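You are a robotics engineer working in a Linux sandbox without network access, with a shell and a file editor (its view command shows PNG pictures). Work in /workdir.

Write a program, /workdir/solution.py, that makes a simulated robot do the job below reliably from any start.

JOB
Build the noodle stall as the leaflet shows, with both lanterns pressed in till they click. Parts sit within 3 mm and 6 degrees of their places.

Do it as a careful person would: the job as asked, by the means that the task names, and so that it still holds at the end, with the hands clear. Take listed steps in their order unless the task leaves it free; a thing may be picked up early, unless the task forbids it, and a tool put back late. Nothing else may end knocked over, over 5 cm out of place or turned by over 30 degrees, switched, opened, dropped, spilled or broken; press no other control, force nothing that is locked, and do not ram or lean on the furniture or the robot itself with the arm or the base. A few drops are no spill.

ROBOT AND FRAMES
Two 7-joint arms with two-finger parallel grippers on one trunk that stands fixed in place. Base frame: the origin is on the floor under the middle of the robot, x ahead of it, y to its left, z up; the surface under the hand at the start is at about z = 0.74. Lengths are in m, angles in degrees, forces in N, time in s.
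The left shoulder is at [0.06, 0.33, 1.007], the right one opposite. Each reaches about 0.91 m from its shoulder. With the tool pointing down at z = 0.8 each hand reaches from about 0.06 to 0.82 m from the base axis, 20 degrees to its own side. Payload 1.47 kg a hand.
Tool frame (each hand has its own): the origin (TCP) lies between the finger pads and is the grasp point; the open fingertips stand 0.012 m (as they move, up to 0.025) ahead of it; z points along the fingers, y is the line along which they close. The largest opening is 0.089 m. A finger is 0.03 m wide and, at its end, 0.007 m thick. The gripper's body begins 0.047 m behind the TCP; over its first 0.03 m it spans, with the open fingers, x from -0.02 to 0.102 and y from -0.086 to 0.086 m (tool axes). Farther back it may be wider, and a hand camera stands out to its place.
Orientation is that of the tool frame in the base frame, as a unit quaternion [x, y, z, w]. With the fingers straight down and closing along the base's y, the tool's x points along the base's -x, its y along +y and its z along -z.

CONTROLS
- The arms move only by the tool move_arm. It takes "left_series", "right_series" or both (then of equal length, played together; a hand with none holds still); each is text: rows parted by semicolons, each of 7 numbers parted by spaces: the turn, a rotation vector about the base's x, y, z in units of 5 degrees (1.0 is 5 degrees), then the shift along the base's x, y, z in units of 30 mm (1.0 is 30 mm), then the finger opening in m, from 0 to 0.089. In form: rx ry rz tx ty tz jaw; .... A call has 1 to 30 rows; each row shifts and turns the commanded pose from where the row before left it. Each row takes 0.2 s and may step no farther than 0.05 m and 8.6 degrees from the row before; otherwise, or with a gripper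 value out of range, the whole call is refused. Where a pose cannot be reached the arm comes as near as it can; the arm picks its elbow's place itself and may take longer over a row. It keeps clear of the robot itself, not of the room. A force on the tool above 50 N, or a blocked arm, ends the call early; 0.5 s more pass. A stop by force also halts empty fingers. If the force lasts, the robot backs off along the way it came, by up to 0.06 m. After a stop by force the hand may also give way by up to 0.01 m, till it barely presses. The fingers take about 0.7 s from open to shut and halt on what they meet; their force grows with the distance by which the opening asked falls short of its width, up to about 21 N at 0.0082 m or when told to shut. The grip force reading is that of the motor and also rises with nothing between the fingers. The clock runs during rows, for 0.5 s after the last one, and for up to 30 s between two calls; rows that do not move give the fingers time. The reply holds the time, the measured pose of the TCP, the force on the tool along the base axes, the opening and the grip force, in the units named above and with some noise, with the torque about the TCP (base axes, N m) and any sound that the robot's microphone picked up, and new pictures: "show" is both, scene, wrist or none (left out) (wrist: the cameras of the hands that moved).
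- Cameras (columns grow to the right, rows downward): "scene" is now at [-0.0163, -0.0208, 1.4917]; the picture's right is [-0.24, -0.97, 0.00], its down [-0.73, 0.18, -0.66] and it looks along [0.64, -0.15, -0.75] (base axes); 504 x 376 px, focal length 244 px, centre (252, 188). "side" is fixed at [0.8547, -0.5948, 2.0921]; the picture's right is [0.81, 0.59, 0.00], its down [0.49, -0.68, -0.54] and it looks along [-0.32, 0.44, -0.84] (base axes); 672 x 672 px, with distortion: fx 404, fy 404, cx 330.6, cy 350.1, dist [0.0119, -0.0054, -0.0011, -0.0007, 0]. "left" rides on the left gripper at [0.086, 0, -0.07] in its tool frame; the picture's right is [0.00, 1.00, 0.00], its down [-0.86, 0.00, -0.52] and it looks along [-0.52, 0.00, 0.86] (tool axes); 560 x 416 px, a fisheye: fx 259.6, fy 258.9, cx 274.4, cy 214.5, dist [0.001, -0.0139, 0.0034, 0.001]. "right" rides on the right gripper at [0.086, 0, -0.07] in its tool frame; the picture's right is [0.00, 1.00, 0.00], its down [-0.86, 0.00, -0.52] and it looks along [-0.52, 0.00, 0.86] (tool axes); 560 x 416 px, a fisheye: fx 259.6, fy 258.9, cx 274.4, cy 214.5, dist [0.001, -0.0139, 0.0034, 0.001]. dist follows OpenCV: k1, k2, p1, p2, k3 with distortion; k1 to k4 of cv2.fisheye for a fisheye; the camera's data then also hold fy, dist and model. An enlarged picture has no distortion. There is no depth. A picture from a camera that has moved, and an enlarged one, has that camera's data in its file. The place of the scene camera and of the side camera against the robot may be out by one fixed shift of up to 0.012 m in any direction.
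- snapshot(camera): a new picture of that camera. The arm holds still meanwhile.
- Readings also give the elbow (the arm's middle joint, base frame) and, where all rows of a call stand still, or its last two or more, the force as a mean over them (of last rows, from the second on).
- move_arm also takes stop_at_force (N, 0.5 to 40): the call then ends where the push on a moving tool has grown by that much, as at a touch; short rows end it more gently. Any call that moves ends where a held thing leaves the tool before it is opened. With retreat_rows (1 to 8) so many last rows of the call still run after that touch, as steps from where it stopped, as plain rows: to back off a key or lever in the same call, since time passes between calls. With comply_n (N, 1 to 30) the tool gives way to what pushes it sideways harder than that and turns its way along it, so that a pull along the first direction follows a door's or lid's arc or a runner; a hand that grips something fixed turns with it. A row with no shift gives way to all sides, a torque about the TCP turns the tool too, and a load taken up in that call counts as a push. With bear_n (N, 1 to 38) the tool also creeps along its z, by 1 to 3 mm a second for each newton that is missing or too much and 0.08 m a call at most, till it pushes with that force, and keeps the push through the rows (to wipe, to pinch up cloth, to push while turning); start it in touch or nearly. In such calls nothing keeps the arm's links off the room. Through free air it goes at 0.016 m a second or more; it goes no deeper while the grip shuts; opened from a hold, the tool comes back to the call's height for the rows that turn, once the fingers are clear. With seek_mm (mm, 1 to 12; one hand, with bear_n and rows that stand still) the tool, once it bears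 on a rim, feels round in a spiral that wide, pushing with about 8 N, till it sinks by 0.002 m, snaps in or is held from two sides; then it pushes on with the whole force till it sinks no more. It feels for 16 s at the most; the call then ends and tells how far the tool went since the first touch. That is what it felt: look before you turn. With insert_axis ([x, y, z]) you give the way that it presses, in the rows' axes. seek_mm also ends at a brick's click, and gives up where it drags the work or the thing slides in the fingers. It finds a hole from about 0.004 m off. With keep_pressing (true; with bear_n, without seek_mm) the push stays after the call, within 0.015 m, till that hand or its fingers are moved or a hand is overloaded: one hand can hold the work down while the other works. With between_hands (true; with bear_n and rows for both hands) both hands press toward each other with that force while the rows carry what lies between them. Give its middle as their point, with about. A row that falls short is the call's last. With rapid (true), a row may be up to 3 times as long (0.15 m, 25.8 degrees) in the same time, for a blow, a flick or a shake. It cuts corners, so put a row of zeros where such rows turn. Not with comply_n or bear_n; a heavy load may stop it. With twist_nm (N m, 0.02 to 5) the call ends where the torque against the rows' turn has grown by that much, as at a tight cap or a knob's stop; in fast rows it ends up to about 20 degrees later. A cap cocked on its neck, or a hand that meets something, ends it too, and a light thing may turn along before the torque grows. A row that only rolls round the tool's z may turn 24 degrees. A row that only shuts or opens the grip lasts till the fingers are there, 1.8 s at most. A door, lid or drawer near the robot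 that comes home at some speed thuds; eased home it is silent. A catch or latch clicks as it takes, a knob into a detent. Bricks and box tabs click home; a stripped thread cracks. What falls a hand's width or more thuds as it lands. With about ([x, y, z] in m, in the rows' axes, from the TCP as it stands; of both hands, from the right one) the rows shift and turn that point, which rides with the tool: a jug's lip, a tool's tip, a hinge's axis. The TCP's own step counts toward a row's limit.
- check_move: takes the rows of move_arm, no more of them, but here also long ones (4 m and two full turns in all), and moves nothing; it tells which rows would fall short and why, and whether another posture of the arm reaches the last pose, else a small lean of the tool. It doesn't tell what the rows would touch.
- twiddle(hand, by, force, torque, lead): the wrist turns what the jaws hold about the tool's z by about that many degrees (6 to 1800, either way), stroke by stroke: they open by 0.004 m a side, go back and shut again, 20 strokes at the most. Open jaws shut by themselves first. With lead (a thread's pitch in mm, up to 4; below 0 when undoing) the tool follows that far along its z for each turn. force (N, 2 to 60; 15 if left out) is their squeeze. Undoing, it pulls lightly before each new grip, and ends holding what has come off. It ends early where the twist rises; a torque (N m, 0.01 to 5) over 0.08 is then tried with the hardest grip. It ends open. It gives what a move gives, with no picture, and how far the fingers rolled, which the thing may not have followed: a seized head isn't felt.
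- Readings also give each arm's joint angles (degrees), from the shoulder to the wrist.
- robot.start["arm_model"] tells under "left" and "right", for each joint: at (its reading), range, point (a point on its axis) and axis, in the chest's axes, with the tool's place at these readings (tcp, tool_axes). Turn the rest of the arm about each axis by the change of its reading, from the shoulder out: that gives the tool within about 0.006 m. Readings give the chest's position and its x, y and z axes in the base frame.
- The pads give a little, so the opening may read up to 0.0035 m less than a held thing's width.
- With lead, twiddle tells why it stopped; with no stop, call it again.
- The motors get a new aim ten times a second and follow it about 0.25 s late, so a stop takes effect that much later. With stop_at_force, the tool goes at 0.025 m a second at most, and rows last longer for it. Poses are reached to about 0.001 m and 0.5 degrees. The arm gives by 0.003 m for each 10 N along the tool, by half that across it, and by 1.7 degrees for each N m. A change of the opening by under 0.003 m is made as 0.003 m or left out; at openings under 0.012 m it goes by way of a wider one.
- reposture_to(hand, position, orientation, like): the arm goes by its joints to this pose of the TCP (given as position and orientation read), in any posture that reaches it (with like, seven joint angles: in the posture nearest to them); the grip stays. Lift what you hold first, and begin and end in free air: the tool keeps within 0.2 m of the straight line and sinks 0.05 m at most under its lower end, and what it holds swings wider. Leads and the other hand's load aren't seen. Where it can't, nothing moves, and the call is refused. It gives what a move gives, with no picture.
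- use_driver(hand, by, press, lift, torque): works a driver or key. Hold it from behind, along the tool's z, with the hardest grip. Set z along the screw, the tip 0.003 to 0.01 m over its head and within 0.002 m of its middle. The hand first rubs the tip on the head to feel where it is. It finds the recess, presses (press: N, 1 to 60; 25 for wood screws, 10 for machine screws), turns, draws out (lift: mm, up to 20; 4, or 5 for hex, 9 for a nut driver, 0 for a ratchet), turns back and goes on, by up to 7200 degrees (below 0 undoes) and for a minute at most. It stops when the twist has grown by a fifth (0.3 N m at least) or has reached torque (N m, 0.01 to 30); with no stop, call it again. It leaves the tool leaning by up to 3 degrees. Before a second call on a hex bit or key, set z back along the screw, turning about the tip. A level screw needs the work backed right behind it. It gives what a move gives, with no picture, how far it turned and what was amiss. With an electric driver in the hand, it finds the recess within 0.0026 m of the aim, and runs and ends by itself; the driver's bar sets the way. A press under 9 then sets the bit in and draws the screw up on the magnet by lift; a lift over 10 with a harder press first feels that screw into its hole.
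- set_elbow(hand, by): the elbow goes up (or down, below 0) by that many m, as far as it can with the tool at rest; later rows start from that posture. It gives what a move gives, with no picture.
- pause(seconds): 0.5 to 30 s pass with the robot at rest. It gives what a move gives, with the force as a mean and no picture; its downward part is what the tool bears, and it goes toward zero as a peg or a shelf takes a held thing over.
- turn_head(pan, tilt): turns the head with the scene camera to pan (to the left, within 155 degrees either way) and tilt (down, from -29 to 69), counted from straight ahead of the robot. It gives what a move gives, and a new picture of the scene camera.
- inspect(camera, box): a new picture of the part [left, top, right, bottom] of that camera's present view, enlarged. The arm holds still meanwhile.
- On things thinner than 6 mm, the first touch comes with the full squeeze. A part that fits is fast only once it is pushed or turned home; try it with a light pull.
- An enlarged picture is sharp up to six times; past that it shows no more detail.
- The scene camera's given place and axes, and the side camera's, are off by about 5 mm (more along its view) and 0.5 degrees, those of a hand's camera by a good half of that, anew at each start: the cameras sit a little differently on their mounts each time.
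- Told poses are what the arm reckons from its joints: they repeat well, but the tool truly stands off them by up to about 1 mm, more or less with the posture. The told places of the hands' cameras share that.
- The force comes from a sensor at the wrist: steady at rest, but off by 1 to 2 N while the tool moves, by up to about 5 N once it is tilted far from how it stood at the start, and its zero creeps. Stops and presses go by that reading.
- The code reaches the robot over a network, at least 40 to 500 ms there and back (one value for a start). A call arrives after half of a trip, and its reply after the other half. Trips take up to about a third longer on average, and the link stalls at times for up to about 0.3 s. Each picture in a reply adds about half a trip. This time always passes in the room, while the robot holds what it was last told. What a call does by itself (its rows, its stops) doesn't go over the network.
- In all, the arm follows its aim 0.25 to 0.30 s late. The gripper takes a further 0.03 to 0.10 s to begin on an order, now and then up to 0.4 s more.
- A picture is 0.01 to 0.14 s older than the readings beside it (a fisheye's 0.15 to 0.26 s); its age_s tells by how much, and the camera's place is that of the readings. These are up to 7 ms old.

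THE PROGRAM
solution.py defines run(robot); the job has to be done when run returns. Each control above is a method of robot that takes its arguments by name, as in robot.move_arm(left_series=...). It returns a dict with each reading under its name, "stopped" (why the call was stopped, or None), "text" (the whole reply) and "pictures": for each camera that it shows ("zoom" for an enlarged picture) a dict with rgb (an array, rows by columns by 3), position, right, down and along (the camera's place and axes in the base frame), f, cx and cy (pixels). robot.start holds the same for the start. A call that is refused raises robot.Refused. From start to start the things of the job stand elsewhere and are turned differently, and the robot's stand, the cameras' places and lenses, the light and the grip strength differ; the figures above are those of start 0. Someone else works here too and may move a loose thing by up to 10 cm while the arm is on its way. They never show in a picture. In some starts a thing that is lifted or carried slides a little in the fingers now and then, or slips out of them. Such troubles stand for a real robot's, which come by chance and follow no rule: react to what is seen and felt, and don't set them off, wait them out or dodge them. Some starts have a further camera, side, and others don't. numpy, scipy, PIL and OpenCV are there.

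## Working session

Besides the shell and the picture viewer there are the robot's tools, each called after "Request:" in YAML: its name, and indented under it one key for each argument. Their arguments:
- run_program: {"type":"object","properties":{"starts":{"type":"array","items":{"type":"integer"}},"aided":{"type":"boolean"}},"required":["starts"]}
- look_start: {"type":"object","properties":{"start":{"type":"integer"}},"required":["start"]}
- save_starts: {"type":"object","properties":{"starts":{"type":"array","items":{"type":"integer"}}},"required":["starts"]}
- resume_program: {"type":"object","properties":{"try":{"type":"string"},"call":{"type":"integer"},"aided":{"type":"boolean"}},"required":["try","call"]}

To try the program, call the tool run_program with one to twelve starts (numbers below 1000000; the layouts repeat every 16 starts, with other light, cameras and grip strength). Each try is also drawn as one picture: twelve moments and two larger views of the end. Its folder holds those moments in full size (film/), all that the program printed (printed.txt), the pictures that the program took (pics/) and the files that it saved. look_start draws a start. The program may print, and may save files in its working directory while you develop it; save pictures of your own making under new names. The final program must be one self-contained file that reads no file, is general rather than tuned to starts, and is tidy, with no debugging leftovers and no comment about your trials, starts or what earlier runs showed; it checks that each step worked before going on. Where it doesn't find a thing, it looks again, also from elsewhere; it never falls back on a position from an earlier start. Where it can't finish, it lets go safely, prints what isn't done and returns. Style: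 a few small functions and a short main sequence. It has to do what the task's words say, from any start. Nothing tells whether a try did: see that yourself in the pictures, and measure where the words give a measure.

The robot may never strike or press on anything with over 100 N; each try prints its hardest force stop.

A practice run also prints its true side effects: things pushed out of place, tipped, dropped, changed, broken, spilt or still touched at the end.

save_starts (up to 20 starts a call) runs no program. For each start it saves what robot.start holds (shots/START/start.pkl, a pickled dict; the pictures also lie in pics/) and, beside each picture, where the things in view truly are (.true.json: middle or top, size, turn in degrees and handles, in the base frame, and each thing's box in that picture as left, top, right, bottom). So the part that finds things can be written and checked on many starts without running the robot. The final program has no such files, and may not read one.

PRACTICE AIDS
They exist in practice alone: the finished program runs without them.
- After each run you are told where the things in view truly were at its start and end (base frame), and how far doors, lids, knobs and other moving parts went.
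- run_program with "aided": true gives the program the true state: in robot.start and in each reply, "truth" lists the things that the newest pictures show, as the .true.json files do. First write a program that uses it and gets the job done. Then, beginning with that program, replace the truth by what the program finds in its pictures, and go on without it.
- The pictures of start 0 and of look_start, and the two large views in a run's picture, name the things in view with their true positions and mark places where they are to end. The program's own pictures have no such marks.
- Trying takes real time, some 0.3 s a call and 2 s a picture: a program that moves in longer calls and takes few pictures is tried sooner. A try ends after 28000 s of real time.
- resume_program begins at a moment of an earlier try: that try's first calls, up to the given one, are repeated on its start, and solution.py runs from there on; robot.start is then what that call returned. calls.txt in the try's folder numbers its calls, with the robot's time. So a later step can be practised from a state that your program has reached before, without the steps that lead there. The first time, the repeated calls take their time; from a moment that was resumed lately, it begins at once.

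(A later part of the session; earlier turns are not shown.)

```bash
cd /workdir; wc -l src/*; cat src/a_geometry.py src/b_kit.py
```

```text
  188 src/a_geometry.py
  181 src/b_kit.py
  297 src/c_vision.py
  265 src/d_arm.py
  320 src/e_plan.py
  236 src/f_bench.py
  335 src/g_job.py
 1822 total
"""Build the noodle stall in the leaflet's order.

Every part has a model made of convex solids. Parts are found by their colours, measured by
fitting the model's edges to the hand cameras' pictures, and put in with guarded moves.
Lengths are in mm, angles in degrees, and poses are 4 x 4 matrices.
"""
from collections import namedtuple
from contextlib import suppress
from functools import cached_property, lru_cache
from itertools import cycle, islice, product

import cv2
import numpy as np
from numpy.linalg import inv, norm
from scipy.spatial import ConvexHull
from scipy.spatial.transform import Rotation

X, Y, Z = np.eye(3)


class Trouble(Exception):
    """A step did not work."""


class DeadEnd(Exception):
    """Trying again will not help."""


# ---------------------------------------------------------------- poses and solids

def first(entry):
    return entry[0]


def dot(a, b):
    return np.einsum("...i,...i", a, b)


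def unit(v):
    return v / np.sqrt(dot(v, v) + 1e-30)[..., None]


def pose(at=(0, 0, 0), turn=(0, 0, 0)):
    """Pose from a position and a rotation vector; stacks of them give a stack of poses."""
    at, turn = np.broadcast_arrays(np.asarray(at, float), np.asarray(turn, float))
    T = np.zeros(at.shape[:-1] + (4, 4))
    turns = Rotation.from_rotvec(turn.reshape(-1, 3).copy(), degrees=True)
    T[..., :3, :3] = turns.as_matrix().reshape(at.shape + (3,))
    T[..., :3, 3], T[..., 3, 3] = at, 1
    return T


def spins(angles):
    return pose(turn=np.multiply.outer(angles, Z))


def rotvec(T):
    return Rotation.from_matrix(T[..., :3, :3]).as_rotvec(degrees=True)


def angle(a, b):
    return np.degrees(np.arctan2(norm(np.cross(a, b), axis=-1), dot(a, b)))


def swing(a, b):
    """Rotation vector of the shortest turn from direction a to direction b."""
    return unit(np.cross(a, b) + 1e-7 * np.cross(a, X + 2 * Y)) * angle(a, b)[..., None]


def carry(T, points):
    moved = np.atleast_2d(points) @ np.swapaxes(T[..., :3, :3], -1, -2) + T[..., None, :3, 3]
    return moved[..., 0, :] if np.ndim(points) == 1 else moved


def raised(T, height):
    return pose(np.multiply.outer(height, Z)) @ T


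def along_edges(edges, step):
    """Evenly spaced points on the edges, and the edges' directions there."""
    ways = edges[:, 1] - edges[:, 0]
    ends = np.cumsum(norm(ways, axis=1))
    marks = np.arange(step / 2, ends[-1] if len(ends) else 0, step)
    i = np.searchsorted(ends, marks)
    return edges[i, 1] - unit(ways[i]) * (ends[i] - marks)[:, None], unit(ways[i])


class Solid:
    """A convex solid lofted through rings. An edge is two ends and two face normals."""

    def __init__(self, colour, *rings):
        v = np.array(rings, float)
        w = np.roll(v, -1, 1)
        sides = unit(np.cross((w - v)[:-1] + (w - v)[1:], np.diff(v + w, axis=0)))
        caps = unit(np.cross(v, w).sum(1))[:, None].repeat(v.shape[1], 1)
        faces = np.concatenate([-caps[:1], sides, caps[-1:]])
        around = np.stack([v, w, faces[:-1], faces[1:]], 2)
        lengthwise = np.stack([v[:-1], v[1:], sides, np.roll(sides, 1, 1)], 2)
        self.colour, self.corners = colour, v.reshape(-1, 3)
        self.edges = np.concatenate([around, lengthwise]).reshape(-1, 4, 3)
        self.hull = ConvexHull(self.corners)
        self.planes = np.unique(self.hull.equations.round(5), axis=0)
        self.centre = self.corners.mean(0)
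        self.radius = norm(self.corners - self.centre, axis=1).max()

    def depth(self, points):
        """How far inside the solid each point lies."""
        return -(points @ self.planes[:, :3].T + self.planes[:, 3]).max(-1)

    def hides(self, points, eye):
        outside = points @ self.planes[:, :3].T + self.planes[:, 3] + 0.3
        slope = (eye - points) @ self.planes[:, :3].T
        crossing = -outside / np.where(slope == 0, 1e-9, slope)
        return np.where(slope < 0, crossing, 0).max(1) < np.where(slope >= 0, crossing, 1).min(1)

    def mesh(self, step):
        """Points all over the surface, about this far apart."""
        points = []
        for triangle in self.corners[self.hull.simplices]:
            count = int(2 * np.ptp(triangle, axis=0).max() / step) + 1
            a, b = np.array([ab for ab in product(range(count + 1), repeat=2) if sum(ab) <= count]).T / count
            points.append(np.c_[a, b, 1 - a - b] @ triangle)
        points = np.concatenate(points)
        return points[np.unique((points / step).round(), axis=0, return_index=True)[1]]

    def skin(self, area):
        """Points strewn over the surface, one for each such area, and their normals."""
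        rng = np.random.default_rng(0)
        triangles = self.corners[self.hull.simplices]
        sizes = norm(np.cross(*(triangles[:, 1:] - triangles[:, :1]).swapaxes(0, 1)), axis=1) / 2
        i = np.searchsorted(np.cumsum(sizes), np.arange(area / 2, sizes.sum(), area))
        weights = rng.dirichlet(np.ones(3), len(i))
        return (triangles[i] * weights[..., None]).sum(1), self.hull.equations[i, :3]


class Shape:
    """Solids, with the outlines of holes and prints (marks) on their faces, and the prints' colour (ink)."""

    def __init__(self, *solids, marks=(), ink=None):
        facing = [0 * m + 0.9 * unit(np.cross(m, np.roll(m, -1, 0)).sum(0)) for m in marks]
        rims = [np.stack([m, np.roll(m, -1, 0), normal, normal], 1) for m, normal in zip(marks, facing)]
        self.solids = solids
        self.edges = np.concatenate([s.edges for s in solids] + rims)
        self.corners = np.concatenate([s.corners for s in solids])
        area = sum(s.hull.area for s in solids) / 300
        skins = [s.skin(area) for s in solids]
        self.skin, self.normals = (np.concatenate(column) for column in zip(*skins))
        self.colours = np.repeat([s.colour for s in solids], [len(p) for p, _ in skins])
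        for mark in marks if ink else ():
            self.colours[((self.skin > mark.min(0) - 0.5) & (self.skin < mark.max(0) + 0.5)).all(1)] = ink

    @cached_property
    def outline(self):
        """Points on the corners, edges and faces, close enough together that no part can pass between them."""
        sharp = self.edges[dot(self.edges[:, 2], self.edges[:, 3]) < 0.85]
        faces = [s.mesh(s.radius ** 0.5) for s in self.solids]
        points = np.concatenate([self.corners, along_edges(sharp, 5)[0], *faces])
        return points[np.max([s.depth(points) for s in self.solids], 0) < 0.5]

    def contains(self, points, margin=0):
        return any((s.depth(points) > -margin).any() for s in self.solids)


def circle(radius, z, x=0, y=0):
    a = np.radians(np.arange(0, 360, 15))
    return np.c_[np.cos(a), np.sin(a), 0 * a] * radius + (x, y, z)


def oblong(dx, dy, z, x=0, y=0):
    return np.array([(-1, -1, 0), (1, -1, 0), (1, 1, 0), (-1, 1, 0)]) * (dx / 2, dy / 2, 0) + (x, y, z)


def box(colour, dx, dy, bottom, top, x=0, y=0):
    return Solid(colour, oblong(dx, dy, bottom, x, y), oblong(dx, dy, top, x, y))


def lathe(colour, *profile, x=0, y=0):
    return Solid(colour, *(circle(radius, z, x, y) for radius, z in profile))


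def sheet(colour, thickness, *outline):
    """A flat piece standing across x, from its outline in (y, z)."""
    return Solid(colour, *([(x, y, z) for y, z in outline] for x in (-thickness / 2, thickness / 2)))


def beam(colour, length, *outline):
    """A piece lying along y, from its outline in (x, z)."""
    return Solid(colour, *([(x, y, z) for x, z in outline] for y in (length / 2, -length / 2)))


# ---------------------------------------------------------------- the kit

WOOD, BROWN, BLUE, RED, TEAL, BLACK, WHITE, MAT, PALE, CARD, TABLE, KNOWN = range(12)
MAT_TOP, TABLE_TOP = -18, -27
PAIR = (-1, 1)


class Kind:
    """A sort of part. It stands on its origin and is gripped across its x axis at its hub.

    colour    what it is searched by
    middle    the point round which that colour shows
    bites     how far the fingertips may pass the hub, best first
    shifts    how far along y from the hub it may be gripped
    asides    how far from the middle of the pads the hub may lie
    sink      how far it goes down from meeting the stall until it is seated
    turns     the turns about z that leave it the same
    downs     its directions that can point down when it lies about, the steadiest first
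    tips      directions that may point down when it is let go, for it to tip over from there
    bearer    the sort of part that it rests on, if that is not the base
    holds     other places (y, z) and directions across which it can be gripped to move it aside or hand it over
    twin      whether only small edges at its ends tell it from itself upside down
    lead      how far it is tilted about x as it goes in
    play      how far to the side of its seat it may seem to be when it is in
    squeeze   how much narrower than it the fingers are told to shut
    """

    def __init__(self, name, shape, colour, hub=0, width=0, bites=(), shifts=(0,), asides=(0,), sink=12,
                 turns=(0, 180), downs=(-Z, X), tips=(), bearer=None, holds=(), twin=False, lead=0, play=4,
                 squeeze=99, middle=()):
        self.name, self.shape, self.colour, self.hub, self.width = name, shape, colour, hub * Z, width
        self.bites, self.shifts, self.asides, self.holds, self.squeeze = bites, shifts, asides, holds, squeeze
        self.sink, self.bearer, self.twin, self.lead, self.play = sink, bearer, twin, lead, play
        self.middle = np.array(middle or (self.hub if len(turns) > 2 else shape.skin.mean(0)))
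        self.turns, self.round = spins(turns), len(turns) > 2
        self.rests = [self.stand(self.face(down)) for down in downs]
        self.leans = [self.stand(carry(pose(turn=tilt * Y), -Z)) for tilt in range(-69, 70, 23)]
        self.stages = [(T, T) for T in self.rests[:2]] + [(self.stand(down), self.rests[0]) for down in tips]

    def face(self, down):
        """The normal of the side on which it comes to rest when that direction is turned down."""
        planes = ConvexHull(self.shape.corners).equations
        clearance = -(planes[:, :3] @ self.shape.skin.mean(0) + planes[:, 3])
        return planes[np.argmax(planes[:, :3] @ down / clearance), :3]

    def stand(self, down):
        """Its pose on a level floor at z = 0, with that direction down and its middle over the origin."""
        T = pose(turn=swing(down, -Z)) @ pose(-self.middle)
        return raised(T, -carry(T, self.shape.corners)[:, 2].min())


def card(colour, length, height, prints, ink, axis=Y):
    """A piece of card with prints, outlined as (z, y), on its front (-x) and, turned about the axis, on its back."""
    y, faces = length / 2, pose(height / 2 * Z, [0 * axis, 180 * axis]) @ pose((-2, 0, -height / 2), -90 * Y)
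    return Shape(sheet(colour, 4, (2 - y, 0), (y - 2, 0), (y, 2), (y, height), (-y, height), (-y, 2)),
                 marks=[carry(face, outline) for outline in prints for face in faces], ink=ink)


def rails(x, y, length, gap):
    return [box(WOOD, 6, length, MAT_TOP, MAT_TOP + 12.5, x + side * (gap + 6) / 2, y) for side in PAIR]


def bushing(x, y, radius):
    return lathe(WOOD, (radius, MAT_TOP), (radius, MAT_TOP + 12), x=x, y=y)


ANY = range(0, 360, 15)
STOOL = Kind("stool", Shape(lathe(WOOD, (4, 0), (5, 1), (5, 32)),
                            lathe(BLUE, (12, 32), (12, 40.4), (10.6, 42))),
             BLUE, 36.5, 24, (8, 5, 3), asides=(0, -7, 7), turns=ANY, downs=(X, Z, -Z), tips=[X + Z / 2],
             holds=[(0, 22, X), (0, 14, X), (0, 5, X)])
LANTERN = Kind("lantern", Shape(lathe(WOOD, (2, 0), (3, 1.2), (3, 12)), lathe(BLACK, (5.5, 12), (5.5, 16)),
                                lathe(BLACK, (3.25, 16), (3.25, 46)), lathe(BLACK, (6, 78), (6, 81)),
                                lathe(RED, (6, 46), (9.9, 49.1), (10.5, 50.2), (11.95, 56), (11.95, 68),
                                      (10.5, 73.8), (9.9, 74.9), (6, 78))),
               RED, 62, 24, (10, 7, 4), asides=(0, -7, 7), turns=ANY, downs=(X,), squeeze=5.5,
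               holds=[(0, 22, X), (0, 14, X), (0, 6, X)])
POST = Kind("post", Shape(lathe(WOOD, (4.5, 0), (6, 1.5), (6, 124)), lathe(WOOD, (3.5, 124), (3.5, 134), (1.9, 136))),
            WOOD, 110, 12, (22, 10, 4), asides=(0, -7, 7, -11, 11), turns=ANY, downs=(X,),
            holds=[(0, 62, X), (0, 20, X)], twin=True)
BLOCK = Kind("counter block", Shape(Solid(BROWN, oblong(19, 129, 0), oblong(22, 132, 1.5), oblong(22, 132, 52))),
             BROWN, 42, 22, (12, 6), (0, -15, 15), holds=list(product((-58, 58), [26], (X, Z))), twin=True)
PLANK = Kind("counter plank", Shape(box(WOOD, 36, 188, 0, 7),
                                    marks=[circle(11.5, 7), circle(6.75, 7, y=80), circle(6.75, 7, y=-80)]),
             WOOD, 3.5, 36, (7.5, 4.5), (0, -20, 20), sink=72, downs=(-Z,), bearer=POST, lead=1.5)
POT = Kind("pot", Shape(lathe(BLACK, (10, 0), (11, 1), (11, 22)), lathe(WOOD, (12, 22), (12, 24), (3, 27)),
                        lathe(WOOD, (3, 27), (3, 31))),
           (WOOD, BLACK), 22, 24, (10, 6, 3), asides=(0, -7, 7), sink=7, turns=ANY, bearer=PLANK)
GABLE = Kind("gable beam", Shape(sheet(BROWN, 14, (-54, 16), (54, 16), (54, 27.7), (0, 50.4), (-54, 27.7)),
                                 box(BROWN, 14, 112.4, 0, 16),
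                                 *(box(BROWN, 14, 7.7, 0, 6, y=side * 60.05) for side in PAIR),
                                 *(box(BROWN, 14, 5.1, 0, 16, y=side * 66.45) for side in PAIR)),
             BROWN, 34, 14, (12, 6), (0, -12, 12), bearer=POST, holds=[(-44, 16, Z), (44, 16, Z)])
CURTAIN = Kind("curtain", Shape(box(WOOD, 5.8, 186.5, 30, 42), box(BLACK, 2, 139, 0, 30)),
               WOOD, 36, 6, (9, 5), (0, -15, 15), sink=10, turns=(0,), downs=(X, -X), bearer=GABLE,
               holds=[(-88, 36, Z), (88, 36, Z)])
ROOF = Kind("roof", Shape(beam(TEAL, 200, (-72, 3.6), (-72, 0), (0, 30.2), (0, 33.8)),
                          beam(TEAL, 200, (0, 33.8), (0, 30.2), (72, 0), (72, 3.6)),
                          box(BROWN, 14, 200, 30.6, 49.3), marks=[oblong(4.5, 85.2, 49.3)]),
            TEAL, 42, 14, (8, 5, 2), (0, -20, 20), sink=18, turns=(0,), downs=(-Z,), bearer=GABLE, play=2.5)
MENU = Kind("menu wall", card(CARD, 136, 108, [oblong(37.3, 12.8, 0, 78.4, 17.73 * (i - 2.5)) for i in range(6)], PALE),
            (WOOD, PALE), 98, 4, (15, 8), (0, -15, 15), turns=(0,), downs=(X,), twin=True, lead=1.2,
            holds=[(-58, 54, X), (58, 54, X), (0, 10, X)])
WINDOW = Kind("window wall", card(CARD, 64, 78, [oblong(13.5, 14.8, 0, z, y) for z in (33.7, 48.7, 63.7)
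                                                 for y in (-15.9, 0, 15.9)], PALE),
              (WOOD, PALE, WHITE), 68, 4, (15, 8), (0, -22, 22), downs=(X,), twin=True, lead=2.4, squeeze=12,
              holds=[(0, 10, Y), (0, 30, Y), (-22, 39, Z), (22, 39, Z)])
SIGN = Kind("sign", card(PALE, 84, 42, [circle(1, 0) * (6, 7.7, 0) + (24, -26.7, 0)], RED, Z),
            (PALE, WHITE, RED, BROWN), 32, 4, (12, 6), (0, -18, 18), sink=8, turns=(0,), downs=(X,), bearer=ROOF,
            holds=[(-34, 21, Z), (34, 21, Z), (0, 10, Y)], twin=True, lead=2, squeeze=12, middle=(-2, -26.7, 24))

# The base and the bench round it, measured from the middle of the four post holes.
PLATE = box(WOOD, 170, 200, MAT_TOP, 0, x=-20)
BASE = Kind("base", Shape(PLATE, marks=[
    *(circle(6.2, 0, x, y) for x in (-48, 48) for y in (-80, 80)),
    *(circle(5.2, 0, -87, y) for y in (-46, 0, 46)), *(circle(3.15, 0, -87, y) for y in (-86, 86)),
    *(oblong(65.1, 4.4, 0, 5, y) for y in (-80, 80)), oblong(4.4, 137.1, 0, 48), oblong(23.2, 133.2, 0, -48)]),
    WOOD, turns=(0,), downs=(-Z,))
BENCH = Kind("bench", Shape(
    box(MAT, 327, 836, TABLE_TOP, MAT_TOP, x=-75.5),
    *(box(WOOD, 48, 8, MAT_TOP, -8, -210, y) for y in (-40, 50)),
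    *rails(-163, -270, 111, 3), *rails(-115, 300, 110, 4.5), *rails(-211, 300, 68, 4.5),
    *rails(-163, 250, 50, 4.5), *rails(-163, 350, 50, 4.5),
    *(bushing(55, y, 12) for y in (-165, -225, -285, -345)), *(bushing(-5, y, 11) for y in (-165, -225, -285)),
    bushing(-5, -345, 9), bushing(-65, -345, 9),
    box(BLUE, 280, 270, TABLE_TOP, 80, 245, -490), box(WHITE, 1200, 100, TABLE_TOP, 2000, 0, -675)), MAT)
BASE_ON_MAT = Kind("base", Shape(PLATE, *(box(MAT, 170, 40, TABLE_TOP, MAT_TOP, -20, y) for y in (-125, 125))),
                   WOOD, turns=(0,), downs=(-Z,))
LEAFLET = Kind("leaflet", Shape(beam(WHITE, 420, (0, 0), (130, 0), (125.5, 269))), WHITE, turns=(0,), downs=(-Z,))

# What is packed: in a rack (x, y, z) or loose (None).
PACKED = [(ROOF, None), (BLOCK, None), *[(GABLE, None)] * 2, *[(LANTERN, None)] * 2, *[(STOOL, None)] * 3,
          (POT, None), (PLANK, (-210, 5, -8)), (CURTAIN, (-163, -270, MAT_TOP)), (MENU, (-115, 300, MAT_TOP)),
          (SIGN, (-211, 300, MAT_TOP)), *((WINDOW, (-163, y, MAT_TOP)) for y in (250, 350)),
          *((POST, (55, y, MAT_TOP)) for y in (-165, -225, -285, -345))]

# The leaflet's steps: what goes where on the base.
STEPS = [(BLOCK, pose((-48, 0, -12))), *((STOOL, pose((-87, y, -12))) for y in (0, 46, -46)),
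         (MENU, pose((48, 0, -12))), *((WINDOW, pose((5, y, -12), 90 * Z)) for y in (-80, 80)),
         *((POST, pose((x, y, -12))) for x in (48, -48) for y in (80, -80)),
         (PLANK, pose((-48, 0, 40))),
         (POT, pose((-48, 0, 40))), *((LANTERN, pose((-87, y, -12))) for y in (86, -86)),
         *((GABLE, pose((0, y, 112), 90 * Z)) for y in (80, -80)),
         (CURTAIN, pose((-60, 0, 88))), (ROOF, pose((0, 0, 133))), (SIGN, pose((0, 0, 174.3)))]


class Thing:
    """A part, or anything else that is in the way, and where it is (None: not known)."""

    def __init__(self, kind, T=None):
        self.kind, self.shape, self.T, self.goal, self.lost = kind, kind.shape, T, None, False
        self.origin, self.detours, self.failed_takes, self.failed_puts = None, 0, [], []

    @property
    def hub(self):
        return carry(self.T, self.kind.hub)

    @property
    def corners(self):
        return carry(self.T, self.shape.corners)

    def overturned(self):
        return self.T @ pose(self.shape.solids[0].corners[:, 2].max() * Z, 180 * Y)

    def aligned(self, goal):
        """Of the poses that are as good as the goal, the one nearest to the present pose."""
        choices = goal @ (spins(np.arange(0, 360, 0.25)) if self.kind.round else self.kind.turns)
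        return choices[np.argmin(norm(rotvec(inv(choices) @ self.T), axis=1))]

    def error(self, goal):
        """How far its middle is from that pose, and by how much it is turned from it."""
        offset = inv(self.aligned(goal)) @ self.T
        middle = (self.shape.corners.min(0) + self.shape.corners.max(0)) / 2
        return carry(offset, middle) - middle, norm(rotvec(offset))

    def sits(self, seat):
        """Whether it is down in that seat, as far as pictures can tell."""
        shift, turn = self.error(seat)
        return norm(shift[:2]) < self.kind.play and abs(shift[2]) < 2.8 and turn < 5
```

```bash
cd /workdir; cat src/c_vision.py
```

```text
# ---------------------------------------------------------------- seeing

# Colours as (log red/green, log blue/green).
PALETTE = [(WOOD, 0.35, -0.63), (WOOD, 0.38, -0.85), (BROWN, 0.56, -0.52), (BROWN, 0.85, -0.6),
           (RED, 1.7, -0.3), (BLUE, -0.55, 0.38), (BLUE, -0.25, 0.25), (TEAL, -0.75, -0.1), (TEAL, -0.5, -0.07),
           (WHITE, 0.05, -0.05), (MAT, -0.09, -0.14), (PALE, 0.2, -0.32)]

# How far it bears out a model's colour (row) that the picture shows another (column).
AGREEMENT = np.where(np.eye(KNOWN + 1), 1.0, -1.0 * np.isin(range(KNOWN + 1), (MAT, PALE)))
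AGREEMENT[BLACK, PALE] = AGREEMENT[WOOD, PALE] = -0.5
AGREEMENT[:, TABLE] = AGREEMENT[:, PALE].clip(None, 0)
AGREEMENT[CARD, [WOOD, PALE]], AGREEMENT[PALE, [WHITE, BLACK, TABLE]] = (1, 0.5), (1, 0.7, 0.3)

# What a colour also looks like in bright light, or where it is printed on.
ALIKE = {BROWN: [WOOD], CARD: [WOOD, WHITE], PALE: [WHITE], WHITE: [WOOD, BROWN, BLUE, RED, TEAL]}


def camera_pose(picture):
    T = pose(np.array(picture["position"]) * 1000)
    axes = np.column_stack([picture[axis] for axis in ("right", "down", "along")])
    T[:3, :3] = Rotation.from_matrix(axes).as_matrix()
    return T


class View:
    """An enlarged picture (these have no distortion) with its camera's pose and what hangs before it."""

    def __init__(self, picture, T, screens=()):
        self.rgb, self.T, self.screens = picture["rgb"].astype(np.float32), T, list(screens)
        self.f, self.centre = picture["f"], np.array([picture["cx"], picture["cy"]]) - 0.5
        self.size = np.array(self.rgb.shape[1::-1])
        self.tones = cv2.GaussianBlur(16 * np.sqrt(self.rgb + 4), (0, 0), 0.8)

    def project(self, points, camera=None):
        local = carry(inv(self.T if camera is None else camera), points)
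        return local[..., :2] / np.maximum(local[..., 2:], 1) * self.f + self.centre

    def shows(self, pixels, border=0):
        inside = (pixels >= border) & (pixels <= self.size - 1 - border)
        return inside[..., 0] & inside[..., 1]

    def on_level(self, pixels, z):
        rays = np.c_[(pixels - self.centre) / self.f, np.ones(len(pixels))] @ self.T[:3, :3].T
        return self.T[:3, 3] + rays * (z - self.T[2, 3]) / np.minimum(rays[:, 2:], -0.01)

    @cached_property
    def names(self):
        """Each pixel's colour name."""
        smooth = cv2.GaussianBlur(self.rgb, (0, 0), 1)
        light = np.log(smooth + 6) + 0.35 * (smooth / 255) ** 4
        red, blue = light[..., 0] - light[..., 1], light[..., 2] - light[..., 1]
        nearest = np.argmin([(red - r) ** 2 + (blue - b) ** 2 for _, r, b in PALETTE], 0)
        names = np.array([name for name, _, _ in PALETTE], np.uint8)[nearest]
        bright = smooth.max(2)
        dark = bright < np.maximum(cv2.blur(bright, (25, 25)) * 0.65, np.where(names == WHITE, 70, 28))
        names[dark & np.isin(names, (WHITE, MAT, PALE))] = BLACK
        names[(bright > 210) & (names == BROWN)] = WOOD
        return names

    def colours(self, known):
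        """The colour names, with KNOWN where a known thing stands that is not the mat."""
        mask = np.zeros_like(self.names)
        for thing in known + self.screens:
            for solid in thing.shape.solids:
                corners = carry(thing.T, solid.corners)
                corners = corners[dot(corners - self.T[:3, 3], self.T[:3, 2]) > 15]
                if len(corners) and solid.colour != MAT:
                    hull = cv2.convexHull(self.project(corners).round().astype(np.int32))
                    alike = np.isin(self.names, (solid.colour, BLACK, PALE, *ALIKE.get(solid.colour, ())))
                    mask |= cv2.polylines(cv2.fillConvexPoly(0 * mask, hull, 1), [hull], True, 1, 4) & alike
        return np.where(mask, KNOWN, self.names)

    def contrast(self, pixels, normals, reach):
        """The strength of edges across each normal, from -reach to reach pixels."""
        line = pixels[:, None] + np.arange(-reach - 1, reach + 2)[:, None] * normals[:, None]
        aside = normals[:, None, ::-1] * (1.5, -1.5)
        tones = sum(cv2.remap(self.tones, (line + k * aside).astype(np.float32), None, cv2.INTER_LINEAR,
                              borderMode=cv2.BORDER_REPLICATE) for k in (-1, 0, 1))
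        return norm(tones[:, 2:] - tones[:, :-2], axis=2) / 6


def hidden(points, eye, things):
    """Which points these things hide from the eye."""
    result = np.zeros(len(points), bool)
    for thing in things:
        local, origin = carry(inv(thing.T), points), carry(inv(thing.T), eye)
        rays = unit(local - origin)
        for solid in thing.shape.solids:
            near = ~result & (norm(np.cross(rays, solid.centre - origin), axis=1) < solid.radius)
            if near.any() and solid.depth(origin) < 0:
                result[near] = solid.hides(local[near], origin)
    return result


def visible_edges(thing, view, others):
    """Points on the thing's edges that the view should show, and the edges' normals in the picture."""
    edges, eye = thing.shape.edges, carry(inv(thing.T), view.T[:3, 3])
    facing = dot(edges[:, 2:], unit(eye - edges[:, :1]))
    drawn = (facing.prod(1) < 0) | (facing.max(1) > 0.2) & (dot(edges[:, 2], edges[:, 3]) < 0.85)
    points, ways = along_edges(edges[drawn], 4 * norm(eye - thing.kind.hub) / view.f)
    points, ahead = carry(thing.T, points), carry(thing.T, points + ways)
    keep = view.shows(view.project(points), 5)
    keep[keep] = ~hidden(points[keep], view.T[:3, 3], [thing] + others + view.screens)
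    return points[keep], unit(view.project(ahead[keep]) - view.project(points[keep]))[:, ::-1] * (1, -1)


def nearest_edges(contrast, expected, window):
    """For each row of contrast: the offset of the edge that suits the expected one, and its strength."""
    before, peak, after = contrast[:, :-2], contrast[:, 1:-1], contrast[:, 2:]
    offsets = np.arange(peak.shape[1]) - peak.shape[1] // 2
    offsets = offsets + (0.5 * (before - after) / np.minimum(before - 2 * peak + after, -1e-6)).clip(-1, 1)
    strength = np.where((peak >= before) & (peak > after) & (peak > 2), peak / (peak + 4), 0)
    best = np.argmax(strength * np.exp(-0.5 * ((offsets - expected[:, None]) / window) ** 2), 1)
    rows = np.arange(len(best))
    return offsets[rows, best], strength[rows, best]


def best_match(contrast, jacobian, weights, spread):
    """The step within the spread that lays the most model points on edges."""
    rng, step = np.random.default_rng(0), np.zeros(len(spread))
    chosen = np.searchsorted(np.cumsum(weights), np.linspace(0, weights.sum(), 300, endpoint=False))
    strength, jacobian = (contrast / (contrast + 6))[chosen].astype(np.float32), jacobian[chosen]
    reach = strength.shape[1] // 2
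    for share, blur in ((1, 2.5), (0.35, 1.5), (0.12, 0.7)):
        smooth = cv2.GaussianBlur(strength, (0, 1), blur)
        trials = step + rng.normal(size=(3000, len(spread))) * spread * share * rng.uniform(0.1, 1.3, (3000, 1))
        columns = (trials @ jacobian.T + reach).round().clip(0, 2 * reach).astype(int)
        scores = smooth[np.arange(len(smooth)), columns].mean(1) - 0.004 * ((trials / spread) ** 2).sum(1)
        step = trials[np.argmax(scores)]
    return step


def fit(thing, views, others, spread, axes=np.eye(4), camera_spread=(0,) * 6):
    """Move the thing until its edges lie on the pictures' edges; return the share of them that do.

    spread says how far its pose may be off, in shifts along and turns about the given axes.
    With camera_spread, one correction to the views' cameras is found and applied as well.
    """
    frame = pose(thing.hub, rotvec(axes))
    spread = np.r_[spread, camera_spread].astype(float)
    basis, spread = np.eye(12)[spread > 0], spread[spread > 0]
    total = np.zeros(len(spread))

    def motions(step):
        twist = step @ basis
        return frame @ pose(twist[:3], twist[3:6]) @ inv(frame), pose(twist[6:9], twist[9:])

    nudges = [motions(step) for step in 0.1 * np.eye(len(spread))]
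    for reach in (45, 8, 6):
        jacobian, contrast = [], []
        for view in views:
            points, normals = visible_edges(thing, view, others)
            if len(points):
                pixels = view.project(points)
                jacobian.append(np.column_stack([dot(view.project(carry(move, points), view.T @ camera) - pixels,
                                                     normals) * 10 for move, camera in nudges]))
                contrast.append(view.contrast(pixels, normals, reach))
        if sum(map(len, contrast)) < 15:
            return 0.0
        weights = np.concatenate([np.full(len(rows), min(1, 100 / len(rows))) for rows in contrast])
        jacobian, contrast = np.concatenate(jacobian), np.concatenate(contrast)
        step = best_match(contrast, jacobian, weights, spread) if reach > 8 else 0 * total
        for window in (3, 2, 1.5, 1, 1):
            offsets, strength = nearest_edges(contrast, jacobian @ step, window)
            weighted = jacobian.T * strength / (1 + ((offsets - jacobian @ step) / (0.6 * window)) ** 2) ** 2
            step = np.linalg.solve(weighted @ jacobian + np.diag(spread ** -2),
                                   weighted @ offsets - total / spread ** 2)
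        move, camera = motions(step)
        total, thing.T = total + step, move @ thing.T
        for view in views:
            view.T = view.T @ camera
    return np.average((strength > 0) & (np.abs(offsets - jacobian @ step) < 1.2), weights=weights)


def measure(thing, views, others, spreads, axes=np.eye(4), rivals=(), enough=0.78):
    """Fit within the first spread. If that is not enough, try the wider ones and the rival poses and spreads.

    These count only if they do clearly better, and not by hiding the edges that the pictures do not bear out.
    """
    def shown():
        return sum(len(visible_edges(thing, view, others)[0]) for view in views) + 1

    trials = [(thing.T, spread, 0.07) for spread in spreads[1:]] + [(*rival, 0.14) for rival in rivals]
    fit(thing, views, others, spreads[0], axes)
    best, expected = (fit(thing, views, others, spreads[0], axes), thing.T), shown()
    for start, spread, handicap in trials:
        if best[0] < enough:
            thing.T = start
            fit(thing, views[-2:], others, spread, axes)
            support = fit(thing, views, others, spreads[0], axes) * min(shown() / expected, 1)
            best = max(best, (support - handicap, thing.T), key=first)
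    thing.T = best[1]
    return best[0]


def colour_fill(shape, poses, views, colours, stride=1):
    """For each pose, how well the pictures' colours bear the shape out and end where it ends, from -1 to 1."""
    gain, weight = np.zeros(len(poses)), np.full(len(poses), 10 / stride)
    for view, names in zip(views, colours):
        cameras = inv(poses) @ view.T
        pixels = view.project(shape.skin[::stride], cameras)
        facing = (unit(cameras[:, :3, 3] - shape.skin.mean(0)) @ shape.normals[::stride].T).clip(0) * view.shows(pixels)
        seen, around = (cv2.remap(names, places.astype(np.float32), None, cv2.INTER_NEAREST, borderValue=KNOWN)
                        for places in (pixels, 2 * pixels - pixels.mean(1, keepdims=True)))
        own = shape.colours[::stride]
        gain += dot(facing, AGREEMENT[own, seen] - 0.5 * AGREEMENT[own, around].clip(0))
        weight += dot(facing, np.where(seen == KNOWN, 0.3, 1))
    return gain / weight


def patch_pixels(names, colour, widest):
    """Pixels in patches of that colour, or those colours, that are no more than so many pixels wide."""
    fitting = np.zeros(names.shape, bool)
    for name in np.atleast_1d(colour):
        _, labels, sizes, _ = cv2.connectedComponentsWithStats((names == name).astype(np.uint8))
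        fitting |= (sizes[:, 2:4].max(1) < widest)[labels] & (labels > 0)
    return np.argwhere(cv2.erode(fitting.astype(np.uint8), np.ones((3, 3))))[::2, ::-1]


def guesses(kind, rests, views, colours, floor):
    """Likely poses of a loose thing that lies in one of these ways, best first.

    floor gives the height under points (NaN: not there).
    """
    rng, found, size = np.random.default_rng(0), [], np.ptp(kind.shape.corners, axis=0).max()
    grid = size / 12 + 3
    patches = [patch_pixels(names, kind.colour, 2.5 * size * view.f / (view.T[2, 3] - floor(None)))
               for view, names in zip(views, colours)]

    def placed(rest, places):
        at = np.c_[places[:, :2], np.nan_to_num(floor(places), nan=floor(None))]
        return pose(at, places[:, 2:] * Z) @ rest

    def best_of(rest, trials, stride):
        """Of each row of trial places (x, y, yaw) the best, and its fill."""
        places = trials.reshape(-1, 3)
        fills = colour_fill(kind.shape, placed(rest, places), views, colours, stride) - np.isnan(floor(places))
        fills = fills.reshape(len(trials), -1)
        return trials[np.arange(len(trials)), fills.argmax(1)], fills.max(1)

    def improved(rest, places, share, count, stride):
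        steps = rng.normal(size=(len(places), count, 3)) * (grid, grid, 12) * share * (np.arange(count) > 0)[:, None]
        return best_of(rest, places[:, None] + steps, stride)

    for rest in rests:
        height = floor(None) + carry(rest, kind.middle)[2]
        spots = np.concatenate([view.on_level(pixels, height)[:, :2] for view, pixels in zip(views, patches)])
        cells, counts = np.unique((spots[np.isfinite(floor(spots))] / grid).round(), axis=0, return_counts=True)
        upright = abs(rest[2, 2]) > 0.99
        yaws = [0] if upright and kind.round else range(-90, 90 if upright and not kind.twin else 270, 15)
        cells = cells[np.argsort(-counts)[:20000 // len(yaws)]]
        trials = np.array([[(*cell * grid, yaw) for yaw in yaws] for cell in cells])
        if len(trials):
            places, fills = best_of(rest, trials, 5)
            places, fills = improved(rest, places[np.argsort(-fills)[:250]], 0.5, 30, 5)
            distinct = []
            for _ in range(12):
                distinct.append(places[np.argmax(fills)])
                fills[norm((places - distinct[-1]) / (grid, grid, 30), axis=1) < 1.5] = -2
            places = np.array(distinct)
            for share in (0.5, 0.2):
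                places, fills = improved(rest, places, share, 120, 1)
            found += zip(fills, placed(rest, places))
    poses = [T for fill, T in sorted(found, key=first, reverse=True) if fill > 0.1]
    return [T for i, T in enumerate(poses)
            if all(norm(carry(T - other, kind.shape.corners), axis=1).max() > grid for other in poses[:i])]


def ribbing(T, views):
    """How plainly the pictures show rows of tiles on the front slope of a roof in this pose."""
    points = carry(T, [(-x, y, 33.8 - 0.42 * x) for x in range(20, 65) for y in (-60, 0, 60)])
    contrasts = []
    for view in views:
        pixels, above = view.project(points), angle(view.T[:3, 3] - points, Z) < 45
        across = unit(view.project(points + T[:3, 0]) - pixels)
        contrasts.append(view.contrast(pixels, across, 0)[above & view.shows(pixels, 5)])
    return np.median(np.r_[np.concatenate(contrasts).ravel(), 0])


def upside_down(thing, view, others):
    """Whether the edges that tell its foot from its top show more plainly the other way up."""
    edges = [visible_edges(Thing(thing.kind, T), view, others) for T in (thing.T, thing.overturned())]
    pixels, strengths = [view.project(points) for points, _ in edges], []
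    for own, other, (_, normals) in zip(pixels, pixels[::-1], edges):
        telling = norm(own[:, None] - other, axis=2).min(1) > 3
        contrast = view.contrast(own, normals, 1).max(1)[telling]
        strengths.append(np.sum(contrast / (contrast + 6)) / (len(contrast) + 1))
    return strengths[1] > strengths[0] + 0.05


def best_fit(kind, poses, views, spread, least):
    """Fit from each of these poses; the best outcome, or None if too few edges bear it out."""
    trials = [Thing(kind, T) for T in poses]
    supports = [fit(trial, views, [], spread) for trial in trials]
    return trials[np.argmax(supports)].T if max(supports, default=0) > least else None
```

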